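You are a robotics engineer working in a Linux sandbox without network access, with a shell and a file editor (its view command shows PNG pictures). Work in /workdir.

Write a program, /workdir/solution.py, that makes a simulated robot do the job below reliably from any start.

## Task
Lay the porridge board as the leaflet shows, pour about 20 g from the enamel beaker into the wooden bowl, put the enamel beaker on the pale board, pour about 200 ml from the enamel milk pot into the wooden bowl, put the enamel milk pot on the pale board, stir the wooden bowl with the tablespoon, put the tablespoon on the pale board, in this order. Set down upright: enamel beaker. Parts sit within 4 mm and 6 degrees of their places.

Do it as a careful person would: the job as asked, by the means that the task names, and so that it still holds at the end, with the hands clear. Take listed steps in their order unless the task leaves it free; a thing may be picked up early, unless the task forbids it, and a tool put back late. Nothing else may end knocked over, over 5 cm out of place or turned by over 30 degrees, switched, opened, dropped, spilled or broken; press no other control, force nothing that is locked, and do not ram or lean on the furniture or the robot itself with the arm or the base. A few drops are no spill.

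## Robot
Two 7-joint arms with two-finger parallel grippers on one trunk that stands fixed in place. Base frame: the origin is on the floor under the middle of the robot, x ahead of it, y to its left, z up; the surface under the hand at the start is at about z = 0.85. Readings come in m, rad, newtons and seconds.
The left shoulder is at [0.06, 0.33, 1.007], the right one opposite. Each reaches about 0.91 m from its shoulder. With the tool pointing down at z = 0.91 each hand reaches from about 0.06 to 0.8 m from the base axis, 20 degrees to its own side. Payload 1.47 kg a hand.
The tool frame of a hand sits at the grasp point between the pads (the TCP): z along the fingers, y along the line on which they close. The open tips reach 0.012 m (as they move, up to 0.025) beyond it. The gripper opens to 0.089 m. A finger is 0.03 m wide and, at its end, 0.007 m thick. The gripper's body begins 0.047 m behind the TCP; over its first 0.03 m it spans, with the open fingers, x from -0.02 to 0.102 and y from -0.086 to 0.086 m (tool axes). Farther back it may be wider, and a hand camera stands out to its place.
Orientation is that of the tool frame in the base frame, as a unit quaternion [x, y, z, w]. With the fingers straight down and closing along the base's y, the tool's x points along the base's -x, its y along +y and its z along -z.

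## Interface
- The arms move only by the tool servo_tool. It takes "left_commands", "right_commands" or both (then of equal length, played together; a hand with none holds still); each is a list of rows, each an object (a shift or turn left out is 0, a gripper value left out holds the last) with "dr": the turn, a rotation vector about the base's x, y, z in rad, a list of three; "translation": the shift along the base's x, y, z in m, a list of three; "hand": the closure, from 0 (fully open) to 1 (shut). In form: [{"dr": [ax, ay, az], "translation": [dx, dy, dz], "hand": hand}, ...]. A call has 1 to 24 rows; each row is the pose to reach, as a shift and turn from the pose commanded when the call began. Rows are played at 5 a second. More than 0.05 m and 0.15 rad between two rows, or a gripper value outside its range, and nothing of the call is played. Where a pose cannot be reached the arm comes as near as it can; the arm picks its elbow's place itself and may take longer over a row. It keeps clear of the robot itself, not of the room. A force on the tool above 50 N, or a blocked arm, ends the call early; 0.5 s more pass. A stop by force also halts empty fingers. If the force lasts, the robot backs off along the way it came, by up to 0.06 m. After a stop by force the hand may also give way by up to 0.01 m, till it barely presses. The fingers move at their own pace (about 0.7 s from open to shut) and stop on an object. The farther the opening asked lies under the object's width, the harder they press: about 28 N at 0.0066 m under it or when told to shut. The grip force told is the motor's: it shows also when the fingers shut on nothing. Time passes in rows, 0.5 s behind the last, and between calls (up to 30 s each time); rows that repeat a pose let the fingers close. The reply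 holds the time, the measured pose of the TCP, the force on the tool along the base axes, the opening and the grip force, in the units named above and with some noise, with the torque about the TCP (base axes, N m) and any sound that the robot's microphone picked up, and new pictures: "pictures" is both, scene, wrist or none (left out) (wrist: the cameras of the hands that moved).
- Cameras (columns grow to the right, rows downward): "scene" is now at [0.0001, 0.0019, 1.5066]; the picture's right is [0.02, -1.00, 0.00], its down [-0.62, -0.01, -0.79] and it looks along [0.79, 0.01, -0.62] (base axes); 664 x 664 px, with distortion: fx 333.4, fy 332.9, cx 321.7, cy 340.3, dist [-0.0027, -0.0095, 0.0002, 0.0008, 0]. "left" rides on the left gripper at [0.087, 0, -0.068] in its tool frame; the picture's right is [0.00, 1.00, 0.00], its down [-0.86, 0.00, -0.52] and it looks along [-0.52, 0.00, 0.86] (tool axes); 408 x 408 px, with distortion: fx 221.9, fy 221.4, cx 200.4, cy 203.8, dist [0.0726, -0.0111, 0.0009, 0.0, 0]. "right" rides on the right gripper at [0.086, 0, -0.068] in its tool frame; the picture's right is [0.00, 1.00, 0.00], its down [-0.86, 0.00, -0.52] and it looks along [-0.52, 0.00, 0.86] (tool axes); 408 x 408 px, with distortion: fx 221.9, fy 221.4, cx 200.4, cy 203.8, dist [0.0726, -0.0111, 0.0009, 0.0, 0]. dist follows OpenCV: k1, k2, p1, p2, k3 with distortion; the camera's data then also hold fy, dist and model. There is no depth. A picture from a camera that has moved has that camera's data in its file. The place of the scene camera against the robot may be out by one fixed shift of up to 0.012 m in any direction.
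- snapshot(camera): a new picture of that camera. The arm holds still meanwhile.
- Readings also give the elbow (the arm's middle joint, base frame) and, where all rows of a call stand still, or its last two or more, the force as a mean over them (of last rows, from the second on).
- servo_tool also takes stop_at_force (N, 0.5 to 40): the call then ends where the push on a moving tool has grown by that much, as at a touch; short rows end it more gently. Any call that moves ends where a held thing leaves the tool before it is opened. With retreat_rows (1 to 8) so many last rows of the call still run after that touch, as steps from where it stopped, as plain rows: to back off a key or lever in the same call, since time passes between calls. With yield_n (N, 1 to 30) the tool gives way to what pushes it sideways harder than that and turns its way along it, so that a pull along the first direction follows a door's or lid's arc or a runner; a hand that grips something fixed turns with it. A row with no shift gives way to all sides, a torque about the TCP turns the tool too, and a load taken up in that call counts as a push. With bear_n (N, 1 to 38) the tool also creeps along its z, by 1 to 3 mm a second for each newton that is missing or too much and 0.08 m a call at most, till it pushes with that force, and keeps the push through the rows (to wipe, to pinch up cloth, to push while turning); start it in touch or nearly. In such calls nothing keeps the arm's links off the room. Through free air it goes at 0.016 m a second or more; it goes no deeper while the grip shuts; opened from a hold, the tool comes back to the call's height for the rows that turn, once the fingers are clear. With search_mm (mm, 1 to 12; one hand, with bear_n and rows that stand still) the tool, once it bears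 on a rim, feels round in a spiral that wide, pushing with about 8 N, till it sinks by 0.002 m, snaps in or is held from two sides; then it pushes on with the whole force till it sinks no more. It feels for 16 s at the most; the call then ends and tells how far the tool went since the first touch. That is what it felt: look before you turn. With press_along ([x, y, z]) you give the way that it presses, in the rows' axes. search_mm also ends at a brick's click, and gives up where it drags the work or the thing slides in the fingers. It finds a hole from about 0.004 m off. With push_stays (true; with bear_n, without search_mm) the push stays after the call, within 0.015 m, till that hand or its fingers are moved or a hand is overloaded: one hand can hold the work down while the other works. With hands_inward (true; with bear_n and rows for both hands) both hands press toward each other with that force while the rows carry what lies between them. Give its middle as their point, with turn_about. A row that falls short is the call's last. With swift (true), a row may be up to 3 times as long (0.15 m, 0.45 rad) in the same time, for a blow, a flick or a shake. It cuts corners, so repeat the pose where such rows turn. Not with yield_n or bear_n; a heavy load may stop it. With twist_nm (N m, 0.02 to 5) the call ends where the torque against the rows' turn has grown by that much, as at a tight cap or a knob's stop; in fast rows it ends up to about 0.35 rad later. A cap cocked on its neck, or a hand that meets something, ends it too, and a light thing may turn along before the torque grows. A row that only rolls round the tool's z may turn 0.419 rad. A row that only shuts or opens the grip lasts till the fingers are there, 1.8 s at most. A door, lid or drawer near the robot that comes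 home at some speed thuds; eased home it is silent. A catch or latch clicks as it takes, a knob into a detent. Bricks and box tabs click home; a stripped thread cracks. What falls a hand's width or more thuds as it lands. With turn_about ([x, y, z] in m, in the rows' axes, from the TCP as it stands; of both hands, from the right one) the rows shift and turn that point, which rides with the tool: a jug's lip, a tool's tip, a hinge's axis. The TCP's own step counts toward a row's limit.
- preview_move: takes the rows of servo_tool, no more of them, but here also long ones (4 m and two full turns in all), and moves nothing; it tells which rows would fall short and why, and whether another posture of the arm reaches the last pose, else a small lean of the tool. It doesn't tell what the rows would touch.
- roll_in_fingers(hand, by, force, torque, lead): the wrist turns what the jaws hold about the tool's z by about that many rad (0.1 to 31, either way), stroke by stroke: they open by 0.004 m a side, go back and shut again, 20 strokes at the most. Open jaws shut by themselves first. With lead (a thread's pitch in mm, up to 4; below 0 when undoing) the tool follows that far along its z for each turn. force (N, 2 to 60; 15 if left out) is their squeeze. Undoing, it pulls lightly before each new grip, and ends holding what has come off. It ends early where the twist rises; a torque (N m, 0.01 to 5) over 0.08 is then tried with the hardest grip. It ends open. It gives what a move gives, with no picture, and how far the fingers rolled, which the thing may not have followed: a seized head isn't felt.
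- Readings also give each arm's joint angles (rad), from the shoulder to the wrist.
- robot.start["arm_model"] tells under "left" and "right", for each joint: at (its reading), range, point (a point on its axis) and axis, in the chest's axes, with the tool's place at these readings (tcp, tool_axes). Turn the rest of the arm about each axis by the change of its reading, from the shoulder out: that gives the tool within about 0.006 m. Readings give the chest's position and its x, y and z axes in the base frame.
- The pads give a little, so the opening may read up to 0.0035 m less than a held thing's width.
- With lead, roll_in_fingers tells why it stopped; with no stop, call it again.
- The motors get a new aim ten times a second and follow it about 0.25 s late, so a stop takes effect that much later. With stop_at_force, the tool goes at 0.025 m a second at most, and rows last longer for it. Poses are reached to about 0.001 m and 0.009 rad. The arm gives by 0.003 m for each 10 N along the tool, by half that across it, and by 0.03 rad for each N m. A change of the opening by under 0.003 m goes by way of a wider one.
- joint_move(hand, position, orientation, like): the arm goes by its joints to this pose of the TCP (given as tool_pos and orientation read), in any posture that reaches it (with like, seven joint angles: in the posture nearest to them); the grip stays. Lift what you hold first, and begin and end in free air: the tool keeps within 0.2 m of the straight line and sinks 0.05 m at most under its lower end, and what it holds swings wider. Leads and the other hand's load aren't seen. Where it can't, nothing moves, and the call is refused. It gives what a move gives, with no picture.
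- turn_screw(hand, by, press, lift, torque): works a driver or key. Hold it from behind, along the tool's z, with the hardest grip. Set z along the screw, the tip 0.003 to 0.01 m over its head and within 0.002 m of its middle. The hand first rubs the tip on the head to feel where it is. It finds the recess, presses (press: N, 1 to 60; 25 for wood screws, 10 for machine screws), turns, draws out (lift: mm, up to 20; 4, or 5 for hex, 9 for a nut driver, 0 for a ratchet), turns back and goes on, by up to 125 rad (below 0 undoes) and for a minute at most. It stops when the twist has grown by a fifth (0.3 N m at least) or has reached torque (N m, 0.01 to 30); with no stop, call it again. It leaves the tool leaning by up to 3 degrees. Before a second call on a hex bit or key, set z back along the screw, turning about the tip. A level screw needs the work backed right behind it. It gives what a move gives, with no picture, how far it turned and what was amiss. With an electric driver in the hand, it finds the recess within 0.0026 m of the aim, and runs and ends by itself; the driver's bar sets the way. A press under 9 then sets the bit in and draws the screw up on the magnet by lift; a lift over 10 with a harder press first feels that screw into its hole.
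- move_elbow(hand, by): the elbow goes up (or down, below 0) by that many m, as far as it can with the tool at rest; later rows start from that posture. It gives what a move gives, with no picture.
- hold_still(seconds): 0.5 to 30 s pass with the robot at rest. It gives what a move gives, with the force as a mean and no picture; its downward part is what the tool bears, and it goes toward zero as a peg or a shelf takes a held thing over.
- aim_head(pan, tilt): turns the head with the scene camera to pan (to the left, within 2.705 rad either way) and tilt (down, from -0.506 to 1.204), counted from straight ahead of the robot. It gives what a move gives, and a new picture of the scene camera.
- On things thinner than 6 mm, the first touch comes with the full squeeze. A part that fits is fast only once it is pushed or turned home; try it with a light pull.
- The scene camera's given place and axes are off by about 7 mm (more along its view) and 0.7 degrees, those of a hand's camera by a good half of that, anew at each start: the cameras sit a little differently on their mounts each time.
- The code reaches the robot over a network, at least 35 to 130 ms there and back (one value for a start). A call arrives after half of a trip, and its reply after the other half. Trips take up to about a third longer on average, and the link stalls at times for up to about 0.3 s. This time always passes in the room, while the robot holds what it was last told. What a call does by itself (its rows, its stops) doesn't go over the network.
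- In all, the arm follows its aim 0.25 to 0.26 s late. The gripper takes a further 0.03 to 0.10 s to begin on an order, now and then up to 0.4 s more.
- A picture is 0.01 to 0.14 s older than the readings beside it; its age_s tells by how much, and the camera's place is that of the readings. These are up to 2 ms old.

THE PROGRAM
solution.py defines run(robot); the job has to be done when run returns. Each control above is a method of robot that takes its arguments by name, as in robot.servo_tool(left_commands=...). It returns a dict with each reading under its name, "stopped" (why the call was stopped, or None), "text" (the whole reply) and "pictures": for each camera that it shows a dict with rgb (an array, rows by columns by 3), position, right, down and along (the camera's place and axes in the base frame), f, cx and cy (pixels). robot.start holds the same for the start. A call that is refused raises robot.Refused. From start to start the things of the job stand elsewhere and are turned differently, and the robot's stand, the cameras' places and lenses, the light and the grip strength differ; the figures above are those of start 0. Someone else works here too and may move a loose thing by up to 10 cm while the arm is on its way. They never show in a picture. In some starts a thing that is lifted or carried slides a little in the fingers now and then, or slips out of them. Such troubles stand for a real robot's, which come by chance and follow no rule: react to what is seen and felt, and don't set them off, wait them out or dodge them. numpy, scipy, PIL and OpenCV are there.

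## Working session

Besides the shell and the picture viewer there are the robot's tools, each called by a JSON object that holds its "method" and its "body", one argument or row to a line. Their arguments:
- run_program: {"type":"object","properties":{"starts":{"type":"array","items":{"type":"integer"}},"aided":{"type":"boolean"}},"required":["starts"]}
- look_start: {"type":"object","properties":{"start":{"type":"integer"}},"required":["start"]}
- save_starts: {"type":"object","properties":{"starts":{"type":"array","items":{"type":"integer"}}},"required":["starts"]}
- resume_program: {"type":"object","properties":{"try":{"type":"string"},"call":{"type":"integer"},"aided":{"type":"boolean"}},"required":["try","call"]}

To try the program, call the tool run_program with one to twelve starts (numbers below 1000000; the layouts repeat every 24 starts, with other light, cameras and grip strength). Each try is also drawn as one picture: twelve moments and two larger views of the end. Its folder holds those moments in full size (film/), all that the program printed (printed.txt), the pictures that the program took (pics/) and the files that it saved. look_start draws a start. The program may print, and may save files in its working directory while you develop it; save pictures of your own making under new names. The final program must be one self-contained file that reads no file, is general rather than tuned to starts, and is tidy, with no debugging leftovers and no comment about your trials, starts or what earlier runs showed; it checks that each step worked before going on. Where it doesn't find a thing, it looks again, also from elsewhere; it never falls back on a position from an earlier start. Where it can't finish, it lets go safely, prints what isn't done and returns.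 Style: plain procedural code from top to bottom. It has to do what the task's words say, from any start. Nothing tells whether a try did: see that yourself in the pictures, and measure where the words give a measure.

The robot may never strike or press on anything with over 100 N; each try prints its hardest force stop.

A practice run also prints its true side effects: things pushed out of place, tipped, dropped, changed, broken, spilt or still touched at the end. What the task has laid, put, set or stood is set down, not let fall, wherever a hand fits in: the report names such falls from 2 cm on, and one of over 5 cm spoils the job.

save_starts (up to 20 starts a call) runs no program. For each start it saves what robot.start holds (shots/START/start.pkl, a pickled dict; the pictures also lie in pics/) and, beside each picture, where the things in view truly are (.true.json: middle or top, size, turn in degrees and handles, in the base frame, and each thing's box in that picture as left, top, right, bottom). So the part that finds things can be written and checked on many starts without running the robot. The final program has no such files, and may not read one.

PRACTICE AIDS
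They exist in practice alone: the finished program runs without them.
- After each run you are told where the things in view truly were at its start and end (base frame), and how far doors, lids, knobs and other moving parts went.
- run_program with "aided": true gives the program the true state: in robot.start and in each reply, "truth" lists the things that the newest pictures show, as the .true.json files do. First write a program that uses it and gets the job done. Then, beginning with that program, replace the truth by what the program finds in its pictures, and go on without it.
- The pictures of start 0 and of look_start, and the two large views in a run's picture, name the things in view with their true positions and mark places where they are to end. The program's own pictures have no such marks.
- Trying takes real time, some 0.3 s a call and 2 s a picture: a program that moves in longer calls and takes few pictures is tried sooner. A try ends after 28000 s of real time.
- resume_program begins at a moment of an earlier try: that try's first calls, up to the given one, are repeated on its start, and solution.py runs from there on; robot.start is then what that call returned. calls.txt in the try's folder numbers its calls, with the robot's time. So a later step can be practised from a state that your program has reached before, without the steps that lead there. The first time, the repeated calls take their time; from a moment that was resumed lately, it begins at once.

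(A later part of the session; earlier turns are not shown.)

```bash
cd /workdir; cat dev/p4_see.py dev/p5_find.py
```

```text
# ---------------------------------------------------------------- how things look

# Range of log(red / green), log(green / blue) and log brightness of each colour, counted from the table's.
COLOURS = {
    "brown": ((0.23, 0.12, -1.4), (0.36, 0.28, -0.45)),
    "pale": ((0.055, 0.13, -0.7), (0.13, 0.22, 0.5)),
    "orange": ((0.33, 0.3, -2.5), (0.95, 0.95, -0.2)),
    "red": ((0.6, -0.35, -2.0), (2.5, 0.05, 0.1)),
    "ochre": ((0.24, 0.42, -0.85), (0.36, 0.62, 0.3)),
    "filling": ((0.2, 0.06, -1.6), (0.8, 0.42, -0.55)),
    "cream": ((0.04, 0.06, -0.5), (0.16, 0.15, 1.0)),
    "white": ((-0.02, -0.02, -0.45), (0.05, 0.07, 1.0)),
    "black": ((-0.2, -0.2, -4.0), (0.25, 0.15, -1.0)),
}
SOFT = np.array([0.04, 0.04, 0.2])
LAYERS = [*COLOURS, "light", "least light", "warmth", "least warmth", "busy"]
DIRECTIONS = 6
CAMERA_DOUBT = (0.008, 0.008, 0.012, 0.015, 0.015, 0.015)
# The spoon's handle from its end to its neck, as (x, half width, height).
HANDLE = ((-0.099, 0.002, 0.004), (-0.094, 0.008, 0.004), (-0.082, 0.01, 0.004), (-0.05, 0.0068, 0.009),
          (-0.02, 0.004, 0.015), (0.01, 0.003, 0.0185), (0.028, 0.003, 0.015))


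def slab_ring(name, z):
    length, width, _, radius = SLAB[name]
    points = ring(radius, z, 32) @ turn(0, 0, np.pi / 32)[:3, :3]
    return points + np.sign(points) * (length / 2 - radius, width / 2 - radius, 0)


def shapes_of(name):
    """Convex shapes whose silhouettes show as edges; the main one first."""
    if name == BOARD:
        discs = [ring(0.017, 0.0005, 24) + RECESS[jar] for jar in JARS]
        return [np.r_[slab_ring(name, 0), slab_ring(name, SLAB[name][2])], *discs]
    if name == PALE:
        return [slab_ring(name, SLAB[name][2])]
    if name == SPOON:
        handle = [(x, side * y, z) for x, y, z in HANDLE for side in (-1, 1)]
        return [ring(1, 1, 24) * (0.034, 0.02, 0.014) + (0.065, 0, 0), np.array(handle)]
    body = np.concatenate([ring(*level) for level in WALL[name]])
    return [body] if name == BOWL else [body, ring(*WALL[name][-1])]


def patch(colour, weight, tops=(), sides=()):
    """Points of one colour and their normals: level points, and rings (radius, height) on a wall."""
    walls = [ring(radius, z, 16) for radius, z in sides]
    normals = [np.tile(UP * np.sign(top[0, 2] - 1e-4), (len(top), 1)) for top in tops] + [ring(1, 0, 16)] * len(walls)
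    return colour, weight, np.concatenate([*tops, *walls]), np.concatenate(normals)


def patches_of(name):
    """The thing's coloured patches; the one that sets it off from its surroundings first."""
    if name in SLAB:
        length, width, height, _ = SLAB[name]
        border = np.array([(x * (length / 2 - 0.01), y * (width / 2 - 0.01), height) for x in np.linspace(-1, 1, 9)
                           for y in np.linspace(-1, 1, 5) if max(abs(x), abs(y)) == 1])
        if name == PALE:
            return [patch("pale", 1.5, [border, border * (0.5, 0.4, 1)])]
        discs = [patch(colour, 0.5, [ring(0.009, 0, 6) + RECESS[jar]]) for jar, colour in zip(JARS, ("red", "ochre"))]
        return [patch("brown", 1.5, [border]), *discs]
    if name == BOWL:
        return [patch("orange", 2, [ring(0.067, 0.06, 20), ring(0.04, 0.06, 8)], [(0.07, 0.04)])]
    if name == POT:
        return [patch("black", 1.5, [ring(0.05, 0.094, 20)]), patch("red", 0.5, sides=[(0.051, 0.03), (0.051, 0.07)])]
    if name == BEAKER:
        return [patch("white", 0.5, sides=[(0.024, 0.03), (0.026, 0.065)])]
    if name in JARS:
        return [patch("red" if name == RASPBERRY else "ochre", 1.5, [ring(0.017, 0.052, 10), ring(0.008, 0.052, 3)],
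                      [(0.0225, 0.047)]),
                patch("cream", 1, sides=[(0.024, 0.0175), (0.024, 0.028)]),
                patch("filling", 0.7, [ring(0.014, 0, 6)], [(0.024, 0.0075)])]
    return []


def streaks_of(name):
    """Lines with less light or warmth than what lies on both sides: their points, and the steps to the sides."""
    if name == BEAKER:
        return [("warmth", 2, ring(0.0265, 0.0845, 20), ring(0.005, 0, 20))]
    if name == SPOON:
        x, half, z = np.transpose(HANDLE)
        along = np.linspace(-0.09, 0.02, 12)
        spine, across = np.c_[along, 0 * along, np.interp(along, x, z)], np.outer(np.interp(along, x, half) + 0.01, (0, 1, 0))
        hollow = ring(1, 1, 10) * (0.024, 0.012, 0.012) + (0.065, 0, 0)
        return [("light", 0.7, spine, across), ("light", 0.7, hollow, np.tile((0, 0.04, 0), (10, 1)))]
    return []


SHAPES = {name: shapes_of(name) for name in NAMES}
PATCHES = {name: patches_of(name) for name in NAMES}
STREAKS = {name: streaks_of(name) for name in NAMES}


# ---------------------------------------------------------------- pictures


def take_picture(camera):
    raw = state["robot"].snapshot(camera=camera)["pictures"][camera]
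    return develop(raw, camera)


def develop(raw, camera):
    """The picture undistorted, with its camera's data, where the arms were, and how well each pixel matches
    each colour and each direction of edge."""
    matrix = np.array([[raw["f"], 0, raw["cx"]], [0, raw.get("fy", raw["f"]), raw["cy"]], [0, 0, 1]])
    size = raw["rgb"].shape[1::-1]
    lookup = cv2.initUndistortRectifyMap(matrix, np.array(raw.get("dist", np.zeros(5))), None, matrix, size, cv2.CV_32FC1)
    rgb = cv2.GaussianBlur(cv2.remap(raw["rgb"].astype(np.float32), *lookup, cv2.INTER_CUBIC), (0, 0), 0.7)
    inside = cv2.erode(cv2.remap(np.ones(size[::-1], np.uint8), *lookup, cv2.INTER_NEAREST), np.ones((7, 7)),
                       borderValue=0)
    pose = shift(raw["position"])
    pose[:3, :3] = Rotation.from_matrix(np.c_[raw["right"], raw["down"], raw["along"]]).as_matrix()

    logs = np.log(np.maximum(rgb, 0) + 8)
    tones = cv2.transform(logs, np.array([[1, -1, 0], [0, 1, -1], [1 / 3, 1 / 3, 1 / 3]]))
    samples = tones[::4, ::4].reshape(-1, 3)
    samples = samples[samples[:, 2] >= min(np.log(60), np.median(samples[:, 2]))]
    grey = np.zeros(3)
    for spread in (0.12, 0.08, 0.05, 0.05):
        weights = np.exp(-0.5 * ((samples[:, :2] - grey[:2]) ** 2).sum(1) / spread ** 2) + 1e-9
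        grey = weights @ samples / weights.sum()
    tones = ((tones - grey) / SOFT).astype(np.float32)
    layers = []
    for low, high in COLOURS.values():
        excess = tones - np.clip(tones, np.float32(low / SOFT), np.float32(high / SOFT))
        layers.append(np.exp(-0.5 * cv2.transform(excess * excess, np.ones((1, 3)))))
    across, down = cv2.Sobel(logs, -1, 1, 0, scale=1 / 8), cv2.Sobel(logs, -1, 0, 1, scale=1 / 8)
    xx, xy, yy = (cv2.transform(a * b, np.ones((1, 3)) / 3) for a, b in ((across, across), (across, down), (down, down)))
    for layer in ((logs[..., 0] - 2) / 3.6, (logs[..., 0] - logs[..., 2] + 0.4) / 0.9):
        layers += [layer, cv2.erode(layer, np.ones((3, 3)))]
    layers.append(np.sqrt(xx + yy) / 0.05 - 0.3)
    for angle in np.arange(DIRECTIONS) * np.pi / DIRECTIONS:
        c, s = float(np.cos(2 * angle)), float(np.sin(2 * angle))
        strength = np.sqrt(np.maximum((xx - yy) * c + 2 * xy * s - 0.3 * (xx + yy), 0))
        layers.append(cv2.GaussianBlur(cv2.dilate(np.minimum(strength / 0.05, 1), np.ones((2, 2))), (0, 0), 0.8))
    return {"camera": camera, "pose": pose, "matrix": matrix, "rgb": rgb, "inside": inside,
            "layers": np.array([np.uint8(255 * np.clip(layer, 0, 1)) for layer in layers]),
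            "arms": [part for hand in HANDS for part in arm_parts(hand, hand != camera)]}


def nudge(change):
    return shift(change[:3]) @ turn(change[3:])


def eye(picture, error=None):
    """Pose of the picture's camera, with its mounting error put right."""
    return picture["pose"] @ nudge(state["errors"][picture["camera"]] if error is None else error)


def lens(picture, error=None):
    return picture["matrix"] @ np.linalg.inv(eye(picture, error))[:3]


def pixels(view, points):
    seen = points @ view[:, :3].T + view[:, 3]
    return seen[..., :2] / np.maximum(seen[..., 2:], 0.01)


def outline(view, shape, gap, most=400):
    """Points on a convex shape's silhouette, evenly spaced in the picture, and their outward normals there."""
    flat = pixels(view, shape)
    first = cv2.convexHull(flat.astype(np.float32), returnPoints=False).ravel()
    second = np.append(first[1:], first[0])
    sides = flat[second] - flat[first]
    lengths = np.hypot(*sides.T) + 1e-9
    ends = np.cumsum(lengths)
    way = np.linspace(0, ends[-1], int(np.clip(ends[-1] / gap, 4, most)), endpoint=False)
    side = np.searchsorted(ends, way, "right")
    rest = ((ends[side] - way) / lengths[side])[:, None]
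    return shape[first[side]] * rest + shape[second[side]] * (1 - rest), (sides / lengths[:, None])[side, ::-1] * (1, -1)


def paint_out(mask, view, points):
    if (points @ view[2, :3] + view[2, 3]).max() > 0.03:
        hull = cv2.convexHull(np.int32(np.clip(pixels(view, points), -4000, 4000)))
        cv2.fillConvexPoly(mask, hull, 0)
        cv2.polylines(mask, [hull], True, 0, 5)


def open_view(picture, name, pose=None):
    """Mask of the pixels in which neither an arm nor another thing hides the named thing at this pose."""
    mask, view, place = picture["inside"].copy(), lens(picture), eye(picture)[:3, 3]
    for part in picture["arms"]:
        paint_out(mask, view, part)
    for each, its_pose in things.items():
        if each != name and each not in SLAB:
            shapes = [moved(its_pose, shape) for shape in SHAPES[each]]
            nearer = pose is None or name in SLAB or (
                np.linalg.norm(shapes[0].mean(0) - place) < np.linalg.norm(middle(name, pose) - place))
            for shape in shapes if nearer else ():
                paint_out(mask, view, shape)
        elif name == SPOON and each in SLAB:
            edge = moved(its_pose, slab_ring(each, 0.004))
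            for side in zip(edge, np.roll(edge, 1, 0)):
                paint_out(mask, view, np.r_[side, np.add(side, 0.012 * UP)])
    return mask


def arm_parts(hand, whole):
    """Convex parts of an arm as it stands: those that its own camera sees, or all of them."""
    def section(x, near, far, z):
        return [(front * x, y, z) for front in (-1, 1) for y in (near, far)]

    tip, half = tip_reach(read(hand, "width")), read(hand, "width") / 2
    pad = section(0.015, half, half + 0.007, tip) + section(0.016, half, half + 0.015, tip - 0.04)
    link = section(0.018, half, half + 0.033, tip - 0.04) + section(0.019, 0.005, 0.07, -0.075)
    parts = [np.array(part) * (1, side, 1) for part in (pad, link) for side in (-1, 1)]
    parts.append(section(0.046, -0.07, 0.07, -0.083) + section(0.04, -0.07, 0.07, -0.095))
    if not whole:
        return [moved(tool(hand), part) for part in parts]
    parts.append(np.r_[ring(0.06, -0.08, 8), ring(0.065, -0.3, 8)])
    parts.append(np.r_[ring(0.03, -0.045, 6), ring(0.03, -0.11, 6)] + (0.08, 0, 0))
    joints = chain(hand, read(hand, "joint angles")[None])[1][0]
    ball = np.r_[ring(0.055, -0.055, 6), ring(0.08, 0, 6), ring(0.055, 0.055, 6)]
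    return [moved(tool(hand), part) for part in parts] + [np.r_[ball + joints[k], ball + joints[k + 2]] for k in (1, 3)]


def middle(name, pose):
    return pose[:3, 3] + pose[:3, 2] * (WALL[name][-1][1] / 2 if name in WALL else 0.008)


def gather(image, spots):
    """Flat indices of an image's pixels; pixels beyond it go to its border."""
    spots = np.clip(np.rint(spots).astype(int), 0, np.array(image.shape[:-3:-1]) - 1)
    return spots[..., 1] * image.shape[-1] + spots[..., 0]


def likeness(name, pose, picture, mask, slides=np.zeros((1, 3))):
    """How much the picture looks like the thing at pose, slid by each of slides, and the share of it in view."""
    view, centre = lens(picture), middle(name, pose)
    place = (eye(picture)[:3, 3] - pose[:3, 3]) @ pose[:3, :3]
    offsets = (pixels(view, centre + slides) - pixels(view, centre))[:, None]
    view = view @ pose

    def sample(layer, spots):
        index = gather(mask, spots + offsets)
        layer = LAYERS.index(layer) if isinstance(layer, str) else layer
        return picture["layers"].ravel()[index + layer * mask.size] / np.float32(255), mask.ravel()[index]

    signs = []
    traces = [outline(view, shape, 3, 28) for shape in SHAPES[name]]
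    margin = max(3.0, (0.008 if name in WALL else 0.014) * picture["matrix"][0, 0] / np.linalg.norm(place))
    for number, (points, normals) in enumerate(traces):
        direction = np.rint(np.arctan2(normals[:, 1], normals[:, 0]) / np.pi * DIRECTIONS).astype(int) % DIRECTIONS
        signs.append((*sample(len(LAYERS) + direction, pixels(view, points)), 1.0 if number == 0 or name == SPOON else 0.4))
        if name == SPOON or (number == 0 and name != BEAKER):
            match, free = sample("busy" if name == SPOON else PATCHES[name][0][0], pixels(view, points) + margin * normals)
            signs.append((1 - match, free, 1.0))
    for colour, weight, points, facing in PATCHES[name]:
        shown = ((place - points) * facing).sum(1) > 0.2 * np.linalg.norm(place - points, axis=1)
        if shown.sum() >= 3:
            signs.append((*sample(colour, pixels(view, points[shown])), weight))
    for layer, weight, points, across in STREAKS[name]:
        spots = pixels(view, points)
        steps = pixels(view, points + across) - spots
        steps *= np.maximum(1, 2.5 / (np.linalg.norm(steps, axis=1, keepdims=True) + 1e-6))
        sides = np.minimum(sample(layer, spots + steps)[0], sample(layer, spots - steps)[0])
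        least, free = sample("least " + layer, spots)
        signs.append((np.clip((sides - least) * 40 - 0.35, 0, 1), free, weight))
    debug_signs(signs)
    weights = sum(weight for _, _, weight in signs)
    total = sum(weight * np.log(0.04 + 0.96 * np.where(free, match, 0.4).mean(1)) for match, free, weight in signs)
    return np.exp(total / weights), sum(weight * free.mean(1) for _, free, weight in signs) / weights


def edges_near(picture, mask, spots, normals, reach):
    """The strongest edge across each spot of an outline, whether there is one, and whether the spot is in view."""
    steps = np.arange(-int(2 * reach) - 2, int(2 * reach) + 3) / 2
    profile = 0
    for aside in (-1.2, 0, 1.2):
        line = np.float32((spots + aside * normals[:, ::-1] * (-1, 1))[:, None] + normals[:, None] * steps[:, None])
        profile = profile + cv2.remap(picture["rgb"], line[..., 0], line[..., 1], cv2.INTER_CUBIC) / 3
    slope, steps = np.linalg.norm(profile[:, 2:] - profile[:, :-2], axis=2), steps[1:-1]
    peaks = (slope[:, 1:-1] >= slope[:, :-2]) & (slope[:, 1:-1] >= slope[:, 2:])
    best = np.argmax(peaks * slope[:, 1:-1] * np.exp(-0.5 * (steps[1:-1] / reach) ** 2), 1) + 1
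    before, top, after = (slope[np.arange(len(best)), best + k] for k in (-1, 0, 1))
    distance = steps[best] + 0.25 * (before - after) / np.minimum(before - 2 * top + after, -1e-6)
    free = mask.ravel()[gather(mask, spots)] > 0
    return spots + normals * distance[:, None], free & (top >= before) & (top >= after) & (top > 4), free


def fit(poses, pictures, freedom, reaches=(0.004, 0.003, 0.002), cameras=(), pivots=()):
    """Poses (a dict by name) that lay the things' outlines on the pictures' edges; mends the named cameras too.

    freedom gives how far each pose may plausibly change along and about the axes of its pivot (the thing's
    middle unless given), and reaches how far each round looks for edges. Also returns the share of the
    outlines in view that lies on an edge.
    """
    names = list(poses)
    scale = np.concatenate([freedom[name] for name in names] + [CAMERA_DOUBT] * len(cameras))
    values = np.concatenate([np.zeros(6 * len(names))] + [state["errors"][camera] for camera in cameras])
    pivots = {name: shift(middle(name, np.eye(4))) for name in names} | dict(pivots)

    def placed(name, change):
        return poses[name] @ pivots[name] @ nudge(change) @ np.linalg.inv(pivots[name])

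    def view_of(picture, name, own):
        return lens(picture, own[6:] if len(own) > 6 else None) @ placed(name, own[:6])

    sights = []
    for picture in pictures:
        for number, name in enumerate(names):
            blocks = [number] + [len(names) + k for k, camera in enumerate(cameras) if camera == picture["camera"]]
            sights.append((picture, name, open_view(picture, name, poses[name]), (6 * np.c_[blocks] + range(6)).ravel()))
    for reach in reaches:
        gaps, slopes, in_view = [np.zeros(0)], [np.zeros((0, len(values)))], 0
        for picture, name, mask, columns in sights:
            view = view_of(picture, name, values[columns])
            if view[2, 3] < 0.02:
                continue
            points, normals = map(np.concatenate, zip(*[outline(view, shape, 4) for shape in SHAPES[name]]))
            spots = pixels(view, points)
            span = np.clip(reach * picture["matrix"][0, 0] / view[2, 3], 1.5, 10)
            found, good, free = edges_near(picture, mask, spots, normals, span)
            in_view += free.sum()
            slope = np.zeros((good.sum(), len(values)))
            for column, change in zip(columns, np.diag(1e-3 * scale[columns])):
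                changed = pixels(view_of(picture, name, values[columns] + change), points[good])
                slope[:, column] = 1e3 * ((changed - spots[good]) * normals[good]).sum(1)
            gaps.append(((spots - found) * normals).sum(1)[good])
            slopes.append(slope)
        gaps, slopes, step = np.concatenate(gaps), np.concatenate(slopes), np.zeros(len(values))
        for _ in range(12):
            weighted = slopes.T / (1 + ((gaps + slopes @ step) / max(0.4, 100 * reach)) ** 2)
            step = -np.linalg.solve(weighted @ slopes + np.eye(len(values)), weighted @ gaps + values / scale)
        values = values + step * scale
    state["errors"].update(zip(cameras, values.reshape(-1, 6)[len(names):]))
    agreed = (np.abs(gaps + slopes @ step) < 1).sum() / max(in_view, 25)
    return {name: placed(name, change) for name, change in zip(names, values.reshape(-1, 6))}, agreed


# ---------------------------------------------------------------- finding things


def support(name, points):
    """Height of the surface on which the thing would stand at each of the points."""
    heights = np.full(len(points), TABLE)
    for slab in SLAB:
        if slab in things and name not in SLAB:
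            local = moved(np.linalg.inv(things[slab]), points)[:, :2]
            heights[(np.abs(local) < np.array(SLAB[slab][:2]) / 2).all(1)] = TABLE + SLAB[slab][2]
            if slab == BOARD and name in RECESS:
                heights[np.linalg.norm(local - RECESS[name][:2], axis=1) < 0.008] = TABLE + RECESS[name][2]
    return heights


def stances(name):
    """The ways in which a thing may lie on a surface, with its middle over the origin."""
    if name in (BOARD, PALE, SPOON):
        return [turn(0, 0, yaw) for yaw in degrees(range(0, 180 if name == PALE else 360, 10))]
    lying = shift(0, 0, 0.024) @ turn(0, np.pi / 2, 0) @ shift(0, 0, -0.026)
    return [np.eye(4)] + [turn(0, 0, yaw) @ lying for yaw in degrees(range(0, 360, 30)) if name in JARS]


def freedom(name):
    """How far a first guess at a resting thing's pose may be out, along and about its own axes."""
    if name in JARS:
        return 0.01, 0.01, 0.006, 0.15, 0.15, 1e-6
    return 0.02, 0.02, 1e-6, 1e-6, 1e-6, 1e-6 if name in WALL else 0.1


def hunt(name, picture, mask, area):
    """The few poses within an area (two corners) at which the picture looks most like the thing."""
    step = 0.012 if name in SLAB else 0.006 if name in (BOWL, POT) else 0.004
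    (x0, y0), (x1, y1) = area
    grid = np.mgrid[x0:x1:step, y0:y1:step, 0:1].reshape(3, -1).T
    grid[:, 2] = support(name, grid)
    view, distance = lens(picture), np.linalg.norm(grid - eye(picture)[:3, 3], axis=1).min()
    centres = grid + middle(name, np.eye(4))
    spots, size = pixels(view, centres), mask.shape[0]
    hopeful = (centres @ view[2, :3] + view[2, 3] > 0.04) & (np.abs(spots - size / 2) < 0.55 * size).all(1)
    radius = WALL[name][-1][0] + 0.006 if name in WALL else 0.08 if name in SLAB else 0.015
    width = int(min(2 * radius * picture["matrix"][0, 0] / distance, 120)) + 1
    telling = picture["layers"][LAYERS.index("busy" if STREAKS[name] else PATCHES[name][0][0])]
    hopeful &= cv2.dilate(telling * mask, np.ones((width, width))).ravel()[gather(mask, spots)] > 120
    for box in state["surroundings"]:
        hopeful &= gap_to_block(centres, *box) > 0.005
    grid = grid[hopeful]
    tiles = np.floor(grid[:, :2] / np.clip(0.17 * distance, 0.024, 0.12)) @ (1000, 1)
    found = []
    for tile in np.unique(tiles):
        places = grid[tiles == tile]
        centre = places.mean(0)
        for stance in stances(name):
            scores, shares = likeness(name, shift(centre) @ stance, picture, mask, places - centre)
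            best = np.argmax(scores * (shares > 0.35))
            found.append((scores[best] * (shares[best] > 0.35), shift(places[best]) @ stance))
    poses = []
    for _, pose in sorted(found, key=lambda entry: -entry[0])[:60]:
        if all(apart(pose, kept) > 0.025 or np.linalg.norm(turn_between(pose, kept)) > 1 for kept in poses):
            poses.append(pose)
    return poses[:3]


def rating(name, pose, pictures, masks, slides=np.zeros((1, 3))):
    """Likeness over all pictures that show the place, for each slide."""
    total, weight = 0.0, 0.0
    for picture, mask in zip(pictures, masks):
        if (lens(picture) @ np.append(middle(name, pose), 1))[2] > 0.03:
            scores, shares = likeness(name, pose, picture, mask, slides)
            total, weight = total + scores * shares ** 2, weight + shares ** 2
    return (total + 0.3 * 0.02) / (weight + 0.02) * np.ones(len(slides))


def polish(name, pose, pictures, masks, free):
    """The pose near this one that the pictures are most like, and how like it they are."""
    axes = [axis for axis in (3, 4, 5) if free[axis] > 0.05]
    slides = np.mgrid[-2:3, -2:3, 0:1].reshape(3, -1).T * (0.005 if name in SLAB else 0.003)
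    for scale in (1.0, 0.6, 0.3):
        pivot = shift(middle(name, np.eye(4)))
        angles = np.eye(6)[axes] * scale * (0.22 if name in JARS else 0.07)
        tries = [pose] + [pose @ pivot @ nudge(change) @ np.linalg.inv(pivot) for change in np.r_[angles, -angles]]
        scores = np.array([rating(name, each, pictures, masks, slides * scale) for each in tries])
        which, slide = np.unravel_index(np.argmax(scores), scores.shape)
        pose = shift(slides[slide] * scale) @ tries[which]
    return pose, scores.max()


def with_handle(pose, pictures):
    """The pot's pose, turned to where its red handle shows."""
    handle = np.array([(0.07, 0, 0.087), (0.078, 0, 0.085), (0.085, 0, 0.079), (0.09, 0, 0.066), (0.085, 0, 0.05)])
    yaws = degrees(range(0, 360, 3))
    points = moved(np.array([pose @ turn(0, 0, yaw) for yaw in yaws]), handle)
    votes = np.zeros(len(yaws))
    for picture in pictures:
        mask, view = open_view(picture, POT, pose), lens(picture)
        paint_out(mask, view, moved(pose, SHAPES[POT][0]))
        index = gather(mask, pixels(view, points))
        red = picture["layers"][LAYERS.index("red")].ravel()[index] / 255
        votes += np.where(mask.ravel()[index], red, 0.35).mean(1)
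    votes = sum(np.roll(votes, k) * (3 - abs(k)) for k in range(-2, 3))
    return pose @ turn(0, 0, yaws[np.argmax(votes)])


def upright(name, pose):
    """The pose set straight on the surface under it."""
    centre = middle(name, pose)
    return standing(*centre[:2], support(name, centre[None])[0], yaw_of(pose))


def sharpen(name, pose, pictures, masks):
    """A resting thing's pose fitted to the pictures' edges, and how like it the pictures are."""
    options = []
    if name not in JARS or tilt_of(pose) < 0.7:
        level = upright(name, pose)
        for _ in range(2):
            level = polish(name, upright(name, level), pictures, masks, freedom(BOWL if name in JARS else name))[0]
        level = fit({name: level}, pictures, {name: freedom(BOWL if name in JARS else name)})[0][name]
        options.append((with_handle(level, pictures) if name == POT else level, 1.0))
    if name in JARS:
        pose = fit({name: polish(name, pose, pictures, masks, freedom(name))[0]}, pictures, {name: freedom(name)})[0][name]
        heights = support(name, moved(pose, ring(0.028, 0, 12)))
        leans = np.ptp(heights) > 0 and tilt_of(pose) < 0.5
        options.append((pose, 0.95 if leans or abs(tilt_of(pose) - np.pi / 2) < 0.3 else 0.75))
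    return max(((pose, trust * rating(name, pose, pictures, masks)[0]) for pose, trust in options), key=lambda o: o[1])


def find(name, pictures, area=None, guess=None, scouts=None, least=LIKE_ENOUGH):
    """Pose of a thing that the pictures show, at a guessed pose or anywhere in an area; else None.

    The area is searched in the scouts, or else in all of the pictures.
    """
    masks = [open_view(picture, name) for picture in pictures]
    guesses = [] if guess is None else [guess]
    for picture in (scouts or pictures) if area else ():
        mask = open_view(picture, name)
        guesses += [polish(name, pose, [picture], [mask], freedom(name))[0] for pose in hunt(name, picture, mask, area)]
    guesses.sort(key=lambda pose: -rating(name, pose, pictures, masks)[0])
    best, best_score = None, least
    for pose in guesses[:3]:
        pose, score = sharpen(name, pose, pictures, masks)
        debug("   rated", name, round(score, 2), middle(name, pose), round(np.degrees(yaw_of(pose))), round(np.degrees(tilt_of(pose))))
        if score > best_score:
            best, best_score = pose, score
    return best
```

```bash
cd /workdir; cat dev/p6_look.py dev/p7_handle.py
```

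```text
# ---------------------------------------------------------------- looking round


def bearing(hand, point):
    """Direction from the hand's shoulder to a point."""
    return np.arctan2(point[1] - 0.33 * SIDE[hand], point[0] - 0.06)


def around(point, reach):
    return np.asarray(point[:2]) - reach, np.asarray(point[:2]) + reach


def look(hand, point, distance=0.25, yaw=None, lean=30):
    """Picture of a point from the hand's camera, as nearly from the asked side as the arm can manage."""
    yaw = bearing(hand, point) if yaw is None else yaw
    ways, costs = [], []
    for aside in (0, 20, -20, 40, -40, 70, -70):
        for more in (0, 10, -10, 20, 30):
            pose = pointing(yaw + np.radians(aside), np.radians(lean + more))
            pose[:3, 3] = point - pose[:3, :3] @ (CAMERA + distance * np.array([-0.36, 0, 0.93]))
            ways.append([pose])
            costs.append(abs(aside) / 30 + abs(more) / 20)
    for _ in range(2):
        best = choose(hand, ways, costs, OPEN, least=0.008)
        if best and move(hand, ways[best[0]], width=OPEN):
            return take_picture(hand)
        rest(hand)
    return None


def sweep(hand):
    """Points from whose views the hand's camera covers its half of the worktop."""
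    return [np.array([x, y * SIDE[hand], TABLE]) for x, y in ((0.66, 0.11), (0.66, 0.34), (0.46, 0.34))]


def search(name, hand=None):
    """Find a thing with the hands' cameras, where it was last and then all over; return the picture of it."""
    last = middle(name, things[name]) if name in things else None
    views = [(each, point, 0.33, None) for each in HANDS for point in sweep(each) + [np.array([0.4, 0.1 * SIDE[each], TABLE])]]
    if last is not None:
        hand = hand or ("left" if last[1] > -0.05 else "right")
        views.sort(key=lambda view: np.linalg.norm(view[1] - last))
        views = [(hand, last, 0.25, None), (hand, last, 0.33, bearing(hand, last) - 0.8 * SIDE[hand])] + views
    for hand, point, distance, yaw in views:
        rest(other(hand))
        picture = look(hand, point, distance, yaw)
        if picture is None:
            continue
        pose = find(name, [picture], guess=things[name], least=SURE[name]) if name in things else None
        pose = find(name, [picture], around(point, 0.2)) if pose is None else pose
        if pose is not None:
            things[name] = pose
            return picture
    raise Trouble(f"the {name} is nowhere to be seen")


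def find_boards():
    """Find both boards with the head's camera, turning the head if need be."""
    for pan, tilt in ((0.0, 0.8), (0.3, 0.6), (-0.3, 0.6), (0.0, 1.0)):
        call("aim_head", pan=pan, tilt=tilt)
        overview = take_picture("scene")
        poses = {name: find(name, [overview], WORKTOP) for name in SLAB}
        if all(pose is not None for pose in poses.values()):
            things.update(poses)
            return overview
    raise Trouble("the two boards are not to be seen")


def survey():
    """Learn how the cameras sit on their mounts, from many views of the boards, and where everything is."""
    for _ in range(3):
        for hand in HANDS:
            rest(hand)
        things.clear()
        state["surroundings"] = []
        overview = find_boards()
        note_surroundings()
        pictures = []
        for hand in HANDS:
            for yaw, lean, distance in ((-1.8, 40, 0.27), (-0.9, 25, 0.3), (0.0, 45, 0.33)):
                pictures.append(look(hand, things[BOARD][:3, 3], distance, yaw * SIDE[hand], lean))
            pictures += [look(hand, point, 0.3) for point in sweep(hand)]
            rest(hand)
        pictures = [picture for picture in pictures if picture]
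        if calibrate([overview] + pictures):
            break
    else:
        raise Trouble("the cameras do not agree on where the boards are")
    note_surroundings()
    for name in NAMES[2:]:
        pose = find(name, [overview] + pictures, WORKTOP, scouts=[overview], least=SURE[name])
        pose = find(name, pictures, WORKTOP) if pose is None else pose
        if pose is not None:
            things[name] = pose
    calibrate([overview] + pictures, (0.004, 0.003, 0.002))
    for name in NAMES:
        if name not in things:
            search(name)


def calibrate(pictures, reaches=(0.028, 0.02, 0.012, 0.006, 0.003, 0.003)):
    """Fit the cameras' mounts together with the boards; tell whether all pictures agree with the result."""
    boards = {name: things[name] for name in SLAB}
    things.update(fit(boards, pictures, {name: freedom(name) for name in SLAB}, reaches, (*HANDS, "scene"))[0])
    debug("calibrated", {k: np.round(v, 4) for k, v in state["errors"].items()})
    return not any(missing(BOARD, picture, 0.75) for picture in pictures)


def missing(name, picture, least=0.45):
    """Whether the picture has a free view of the thing's place and does not show the thing there."""
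    if (lens(picture) @ np.append(middle(name, things[name]), 1))[2] < 0.03:
        return False
    score, share = likeness(name, things[name], picture, open_view(picture, name, things[name]))
    debug("   there?", name, picture["camera"], "%.2f %.2f" % (score[0], share[0])) if score[0] < least + 0.15 and share[0] > 0.5 else None
    return share[0] > 0.6 and score[0] < least * (0.5 + 0.5 * share[0])


def keep_track():
    """Check in the head's picture that everything is where it was, and follow what has been moved."""
    overview = take_picture("scene")
    for name in NAMES:
        if name != state["held"] and missing(name, overview, 0.8 if name == BOARD else 0.6 if name in (PALE, BOWL, POT) else 0.45):
            pose = find(name, [overview], around(middle(name, things[name]), 0.13))
            debug("moved:", name, None if pose is None else middle(name, pose))
            things[name] = things[name] if pose is None else pose
            if state["held"] is None:
                rest(search(name)["camera"])
    return overview


# ---------------------------------------------------------------- taking and setting down

# Opening on the way in and out, and the narrowest and widest opening of a proper hold.
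FINGERS = {
    BOWL: (0.035, 0.003, 0.012), POT: (0.035, 0.003, 0.014), BEAKER: (0.085, 0.046, 0.058),
    RASPBERRY: (0.066, 0.041, 0.053), HAZELNUT: (0.066, 0.041, 0.053), SPOON: (0.04, 0.005, 0.019),
}
# Heights at which a thing's lowest point clears the boards, the bowl and the pot.
LEVELS = (0.888, 0.938, 0.975)


def grasps(name):
    """Tool poses in the thing's frame at which it can be held, each with a cost."""
    found = []
    if name == SPOON:
        for yaw, lean, cost in ((0, 30, 0), (0, 15, 0.3), (0, 42, 0.3), (0, 0, 0.8), (180, 0, 1), (180, 20, 1.5)):
            lean = np.radians(lean)
            tip = shift(-0.045, 0, 0.002 + 0.015 * np.sin(lean)) @ pointing(np.radians(yaw), lean)
            found.append((tip @ shift(0, 0, -tip_reach(0.013)), cost))
        return found
    for yaw in degrees(range(0, 360, 15)):
        if name in JARS:
            leans = (52, 64, 76) if tilt_of(things[name]) > 0.7 else (0, 20, 38, 52)
            found += [(shift(0, 0, 0.036) @ pointing(yaw, np.radians(lean)) @ shift(0, 0, -0.008), abs(lean - 20) / 60)
                      for lean in leans]
        if name == BEAKER:
            found += [(shift(0, 0, 0.062) @ pointing(yaw, np.radians(lean)) @ shift(0, 0, -0.006), abs(lean - 68) / 25)
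                      for lean in (45, 58, 68)]
        for side in (np.pi / 2, -np.pi / 2):
            if name == BOWL:
                rim = turn(0, 0, yaw) @ shift(0.0715, 0, 0.049) @ turn(0, np.radians(20), 0)
                found += [(rim @ pointing(side, lean) @ shift(0, 0, -0.01), 2 * lean) for lean in degrees(0, 20)]
            if name == POT and abs(np.cos(yaw)) < 0.75:
                rim = turn(0, 0, yaw) @ shift(0.0515, 0, 0.084)
                found += [(rim @ pointing(side, lean) @ shift(0, 0, -0.008), 1.5 * lean + abs(np.cos(yaw)) / 2)
                          for lean in degrees(0, 20)]
    return found


def away(poses):
    """The two tool poses by which the open fingers leave each of the poses, or come to it in reverse."""
    near = poses @ shift(0, 0, -0.035)
    slope = np.hypot(poses[..., 0, 2], poses[..., 1, 2])
    near[..., 2, 3] += 0.05 * np.maximum(slope - 0.5, 0)
    return np.stack([near, shift(0, 0, 0.03) @ near @ shift(0, 0, -0.01)], -3)


def raised(name, poses, level):
    """The thing's poses lifted, if need be, until its lowest point is at the level."""
    poses = np.array(poses)
    poses[..., 2, 3] += np.maximum(level - moved(poses, skin(name))[..., 2].min(-1), 0)
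    return poses


def carrying(name, start, goals, levels):
    """Ways (as poses of the thing) from a start up to a level, across, and down to each goal; and their costs."""
    poses, costs = goals
    ways = [np.stack([np.broadcast_to(raised(name, start, level), poses.shape), raised(name, poses, level), poses], 1)
            for level in levels]
    swing = np.linalg.norm(turn_between(start, poses), axis=1)
    return np.concatenate(ways), np.concatenate([costs + 0.25 * swing + 4 * (level - levels[0]) for level in levels])


def turned(places, costs, step=30):
    """Goals that are each of the places turned all round, with the places' costs."""
    yaws = np.array([turn(0, 0, yaw) for yaw in degrees(range(0, 360, step))])
    return (np.array(places)[:, None] @ yaws).reshape(-1, 4, 4), np.repeat(costs, len(yaws))


def plan_grasp(hand, name, routes):
    """The best grasp after which the arm can follow one of routes(grip): its tool pose and cost, or None."""
    width, heads = FINGERS[name][0], []
    for grasp, cost in grasps(name):
        pose = things[name] @ grasp
        head = np.r_[away(pose)[::-1], [pose, shift(0.02 * UP) @ pose]]
        room = clearance(head[None], width, name, None, np.zeros(4, bool)).min()
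        if room > 0.003 and stretch(hand, head).max() < 0.64:
            heads.append((head, np.linalg.inv(grasp), cost + 30 * max(0.02 - room, 0)))
    ways, costs, grips = [], [], []
    for head, grip, cost in heads:
        poses, route_costs = routes(grip)
        ways.append(np.concatenate([np.broadcast_to(head, (len(poses), 4, 4, 4)), poses @ np.linalg.inv(grip)], 1))
        costs.append(cost + route_costs + 0.15 * np.linalg.norm(turn_between(pointing(bearing(hand, head[0, :3, 3])), head[0])))
        grips.append(np.broadcast_to(grip, (len(poses), 4, 4)))
    if not ways:
        return None
    ways, costs, grips = map(np.concatenate, (ways, costs, grips))
    best = choose(hand, ways, costs, width, name, grips, range(3, ways.shape[1]))
    return best and (ways[best[0], 2], best[1])


def check_hold():
    """Look at the held thing and note how it sits in the fingers; return the picture."""
    hand, name, grip = state["hand"], state["held"], state["grip"]
    if not FINGERS[name][1] < read(hand, "width") < FINGERS[name][2]:
        raise Slipped(f"the {name} is not in the fingers")
    picture, pose = take_picture(hand), tool(hand)
    mask = open_view(picture, name, pose @ grip)
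    slides = np.mgrid[-4:5, 0:1, -4:5].reshape(3, -1).T * 0.002
    angles = degrees(range(-30, 31, 3))
    scores = np.array([likeness(name, pose @ turn(0, angle, 0) @ grip, picture, mask, slides @ pose[:3, :3].T)[0]
                       * np.exp(-0.3 * abs(angle) - 6 * np.linalg.norm(slides, axis=1)) for angle in angles])
    angle, slide = np.unravel_index(np.argmax(scores), scores.shape)
    grip = shift(slides[slide]) @ turn(0, angles[angle], 0) @ grip
    free = (0.005, 0.001, 0.005, 0.1 if name in (BOWL, POT) else 0.02, 0.1, 0.05 if name in (BOWL, POT, SPOON) else 0.02)
    fitted = fit({name: pose @ grip}, [picture], {name: free}, (0.008, 0.005, 0.003, 0.002), pivots={name: np.linalg.inv(grip)})[0][name]
    score = likeness(name, fitted, picture, open_view(picture, name, fitted))[0][0]
    debug_hold(name, pose, state["grip"], fitted, score, picture)
    if score > 0.35:
        state["grip"] = np.linalg.inv(pose) @ fitted
    things[name] = pose @ state["grip"]
    return picture


def carry(poses, step=0.03, swing=0.12):
    """Lead the held thing through the poses."""
    hand, name = state["hand"], state["held"]
    arrived = move(hand, np.asarray(poses) @ np.linalg.inv(state["grip"]), step, swing)
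    things[name] = tool(hand) @ state["grip"]
    if not arrived:
        raise Slipped(f"the {name} could not be carried all the way")


def release():
    """Open the fingers and take the hand clear."""
    hand, name = state["hand"], state["held"]
    things[name] = tool(hand) @ state["grip"]
    set_fingers(hand, FINGERS[name][0])
    state["held"] = None
    way = away(tool(hand))
    move(hand, [*way, shift(0.03 * UP) @ way[1]], 0.02)


def grasp(hand, name, pose, picture):
    """Look once more from close by, then close the fingers at the pose and lift; tell whether that worked."""
    before = things[name]
    if not move(hand, away(pose)[1:], width=FINGERS[name][0]):
        return False
    close_up = take_picture(hand)
    after = None if missing(name, close_up, 0.55) else find(name, [picture, close_up], guess=before)
    if after is None:
        return False
    things[name] = after
    change = turn_between(before, after)
    if apart(before, after) > 0.015 or np.linalg.norm(change) > 0.3:
        return False
    pose = shift(middle(name, after)) @ turn(change) @ shift(-middle(name, before)) @ pose
    near = away(pose)[0]
    move(hand, [near], 0.02)
    move(hand, [near])
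    state.update(hand=hand, held=name, grip=np.linalg.inv(pose) @ after)
    if move(hand, [pose], 0.006, stop_at_force=5) and FINGERS[name][1] < set_fingers(hand, 0) < FINGERS[name][2]:
        state["grip"] = np.linalg.inv(pose) @ after
        debug("grasped", name, read(hand, "width"), (tool(hand) - pose)[:3, 3])
        carry([shift(0.015 * UP) @ after], 0.01)
        check_hold()
        return True
    release()
    things[name] = after
    return False


def take(name, routes, hands=HANDS):
    """Take a thing so that one of routes(grip) can follow, first bringing it within better reach if need be."""
    for _ in range(8):
        for hand in HANDS:
            rest(hand)
        keep_track()
        for ways, candidates in ((routes, hands), (relay_routes(name), HANDS)):
            plans = {hand: plan_grasp(hand, name, ways) for hand in candidates}
            plans = {hand: plan for hand, plan in plans.items() if plan}
            if plans:
                break
        else:
            raise Trouble(f"neither hand can get at the {name}")
        hand = min(plans, key=lambda each: plans[each][1])
        for _ in range(3):
            picture = search(name, hand)
            plan = picture["camera"] == hand and plan_grasp(hand, name, ways)
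            if not plan:
                rest(picture["camera"])
                plan = plan_grasp(hand, name, ways)
            if not plan or grasp(hand, name, plan[0], picture):
                break
        if state["held"] and ways is routes:
            return
        if state["held"] and not set_down(lambda: relay_goals(name)):
            raise Trouble(f"there is no room to set the {name} down")
    raise Trouble(f"the {name} could not be taken")


def relay_goals(name):
    """Free places on the table in front, where both hands reach well."""
    places, costs = [], []
    for x in (0.3, 0.36, 0.42):
        for y in np.arange(-0.25, 0.4, 0.07):
            points = np.r_[ring(0.1 if name in (SPOON, BOWL, POT) else 0.05, 0, 16), [(0, 0, 0)]] + (x, y, TABLE + 0.01)
            if gap_to_tall(points, name).min() > 0.02 and gap_to_flat(points).min() > 0.009:
                places.append(shift(x, y, TABLE))
                costs.append(8 * np.hypot(x - 0.38, y - 0.15))
    poses, costs = turned(np.reshape(places, (-1, 4, 4))[np.argsort(costs)[:6]], np.sort(costs)[:6])
    if name == SPOON:
        costs = costs + 2 * (1 - poses[:, :2, 0] @ (0.8, -0.6))
    return poses, costs


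def relay_routes(name):
    goals = relay_goals(name)
    return lambda grip: carrying(name, things[name], goals, LEVELS[2:])


def set_down(goals):
    """Carry the held thing to one of goals(), set it down there and let go; tell whether one was in reach."""
    hand, name = state["hand"], state["held"]
    for _ in range(4):
        keep_track()
        poses, costs = carrying(name, things[name], goals(), LEVELS)
        ways = poses @ np.linalg.inv(state["grip"])
        ways = np.concatenate([ways, away(ways[:, -1])], 1)
        best = choose(hand, ways, costs, FINGERS[name][0], name, state["grip"], range(3), travel=[1], least=0.002)
        if not best:
            return False
        *way, goal = poses[best[0]]
        carry([*way, shift(0.02 * UP) @ goal])
        picture = check_hold()
        if name in RECESS and support(name, goal[None, :3, 3])[0] > TABLE:
            board = things[BOARD]
            if missing(BOARD, picture, 0.7):
                continue
            things[BOARD] = fit({BOARD: board}, [picture], {BOARD: (0.001, 0.001, 1e-6, 1e-6, 1e-6, 0.005)})[0][BOARD]
            goal = things[BOARD] @ np.linalg.inv(board) @ goal
        lower(goal)
        release()
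        return True
    return False


def lower(goal):
    """Bring the held thing down on the goal until it bears on something."""
    hand, name = state["hand"], state["held"]
    above = shift((0.014 if name in JARS else 0.012) * UP) @ goal
    carry([above], 0.01, 0.06)
    carry([above], 0.01, 0.06)
    move(hand, [shift(-0.035 * UP) @ tool(hand)], 0.0025, stop_at_force=4)
    height = (tool(hand) @ state["grip"])[2, 3] - goal[2, 3]
    debug("lowered", name, "%.4f" % height, (tool(hand) @ state["grip"] - goal)[:2, 3], state["reading"]["stopped"] is not None)
    if name in JARS and height > 0.005 and goal[2, 3] > TABLE:
        call("servo_tool", **{f"{hand}_commands": [{}] * 5}, bear_n=8, search_mm=4, press_along=(-UP).tolist())
        debug("felt", state["reading"]["text"][:400], (tool(hand) @ state["grip"] - goal)[:3, 3])
```

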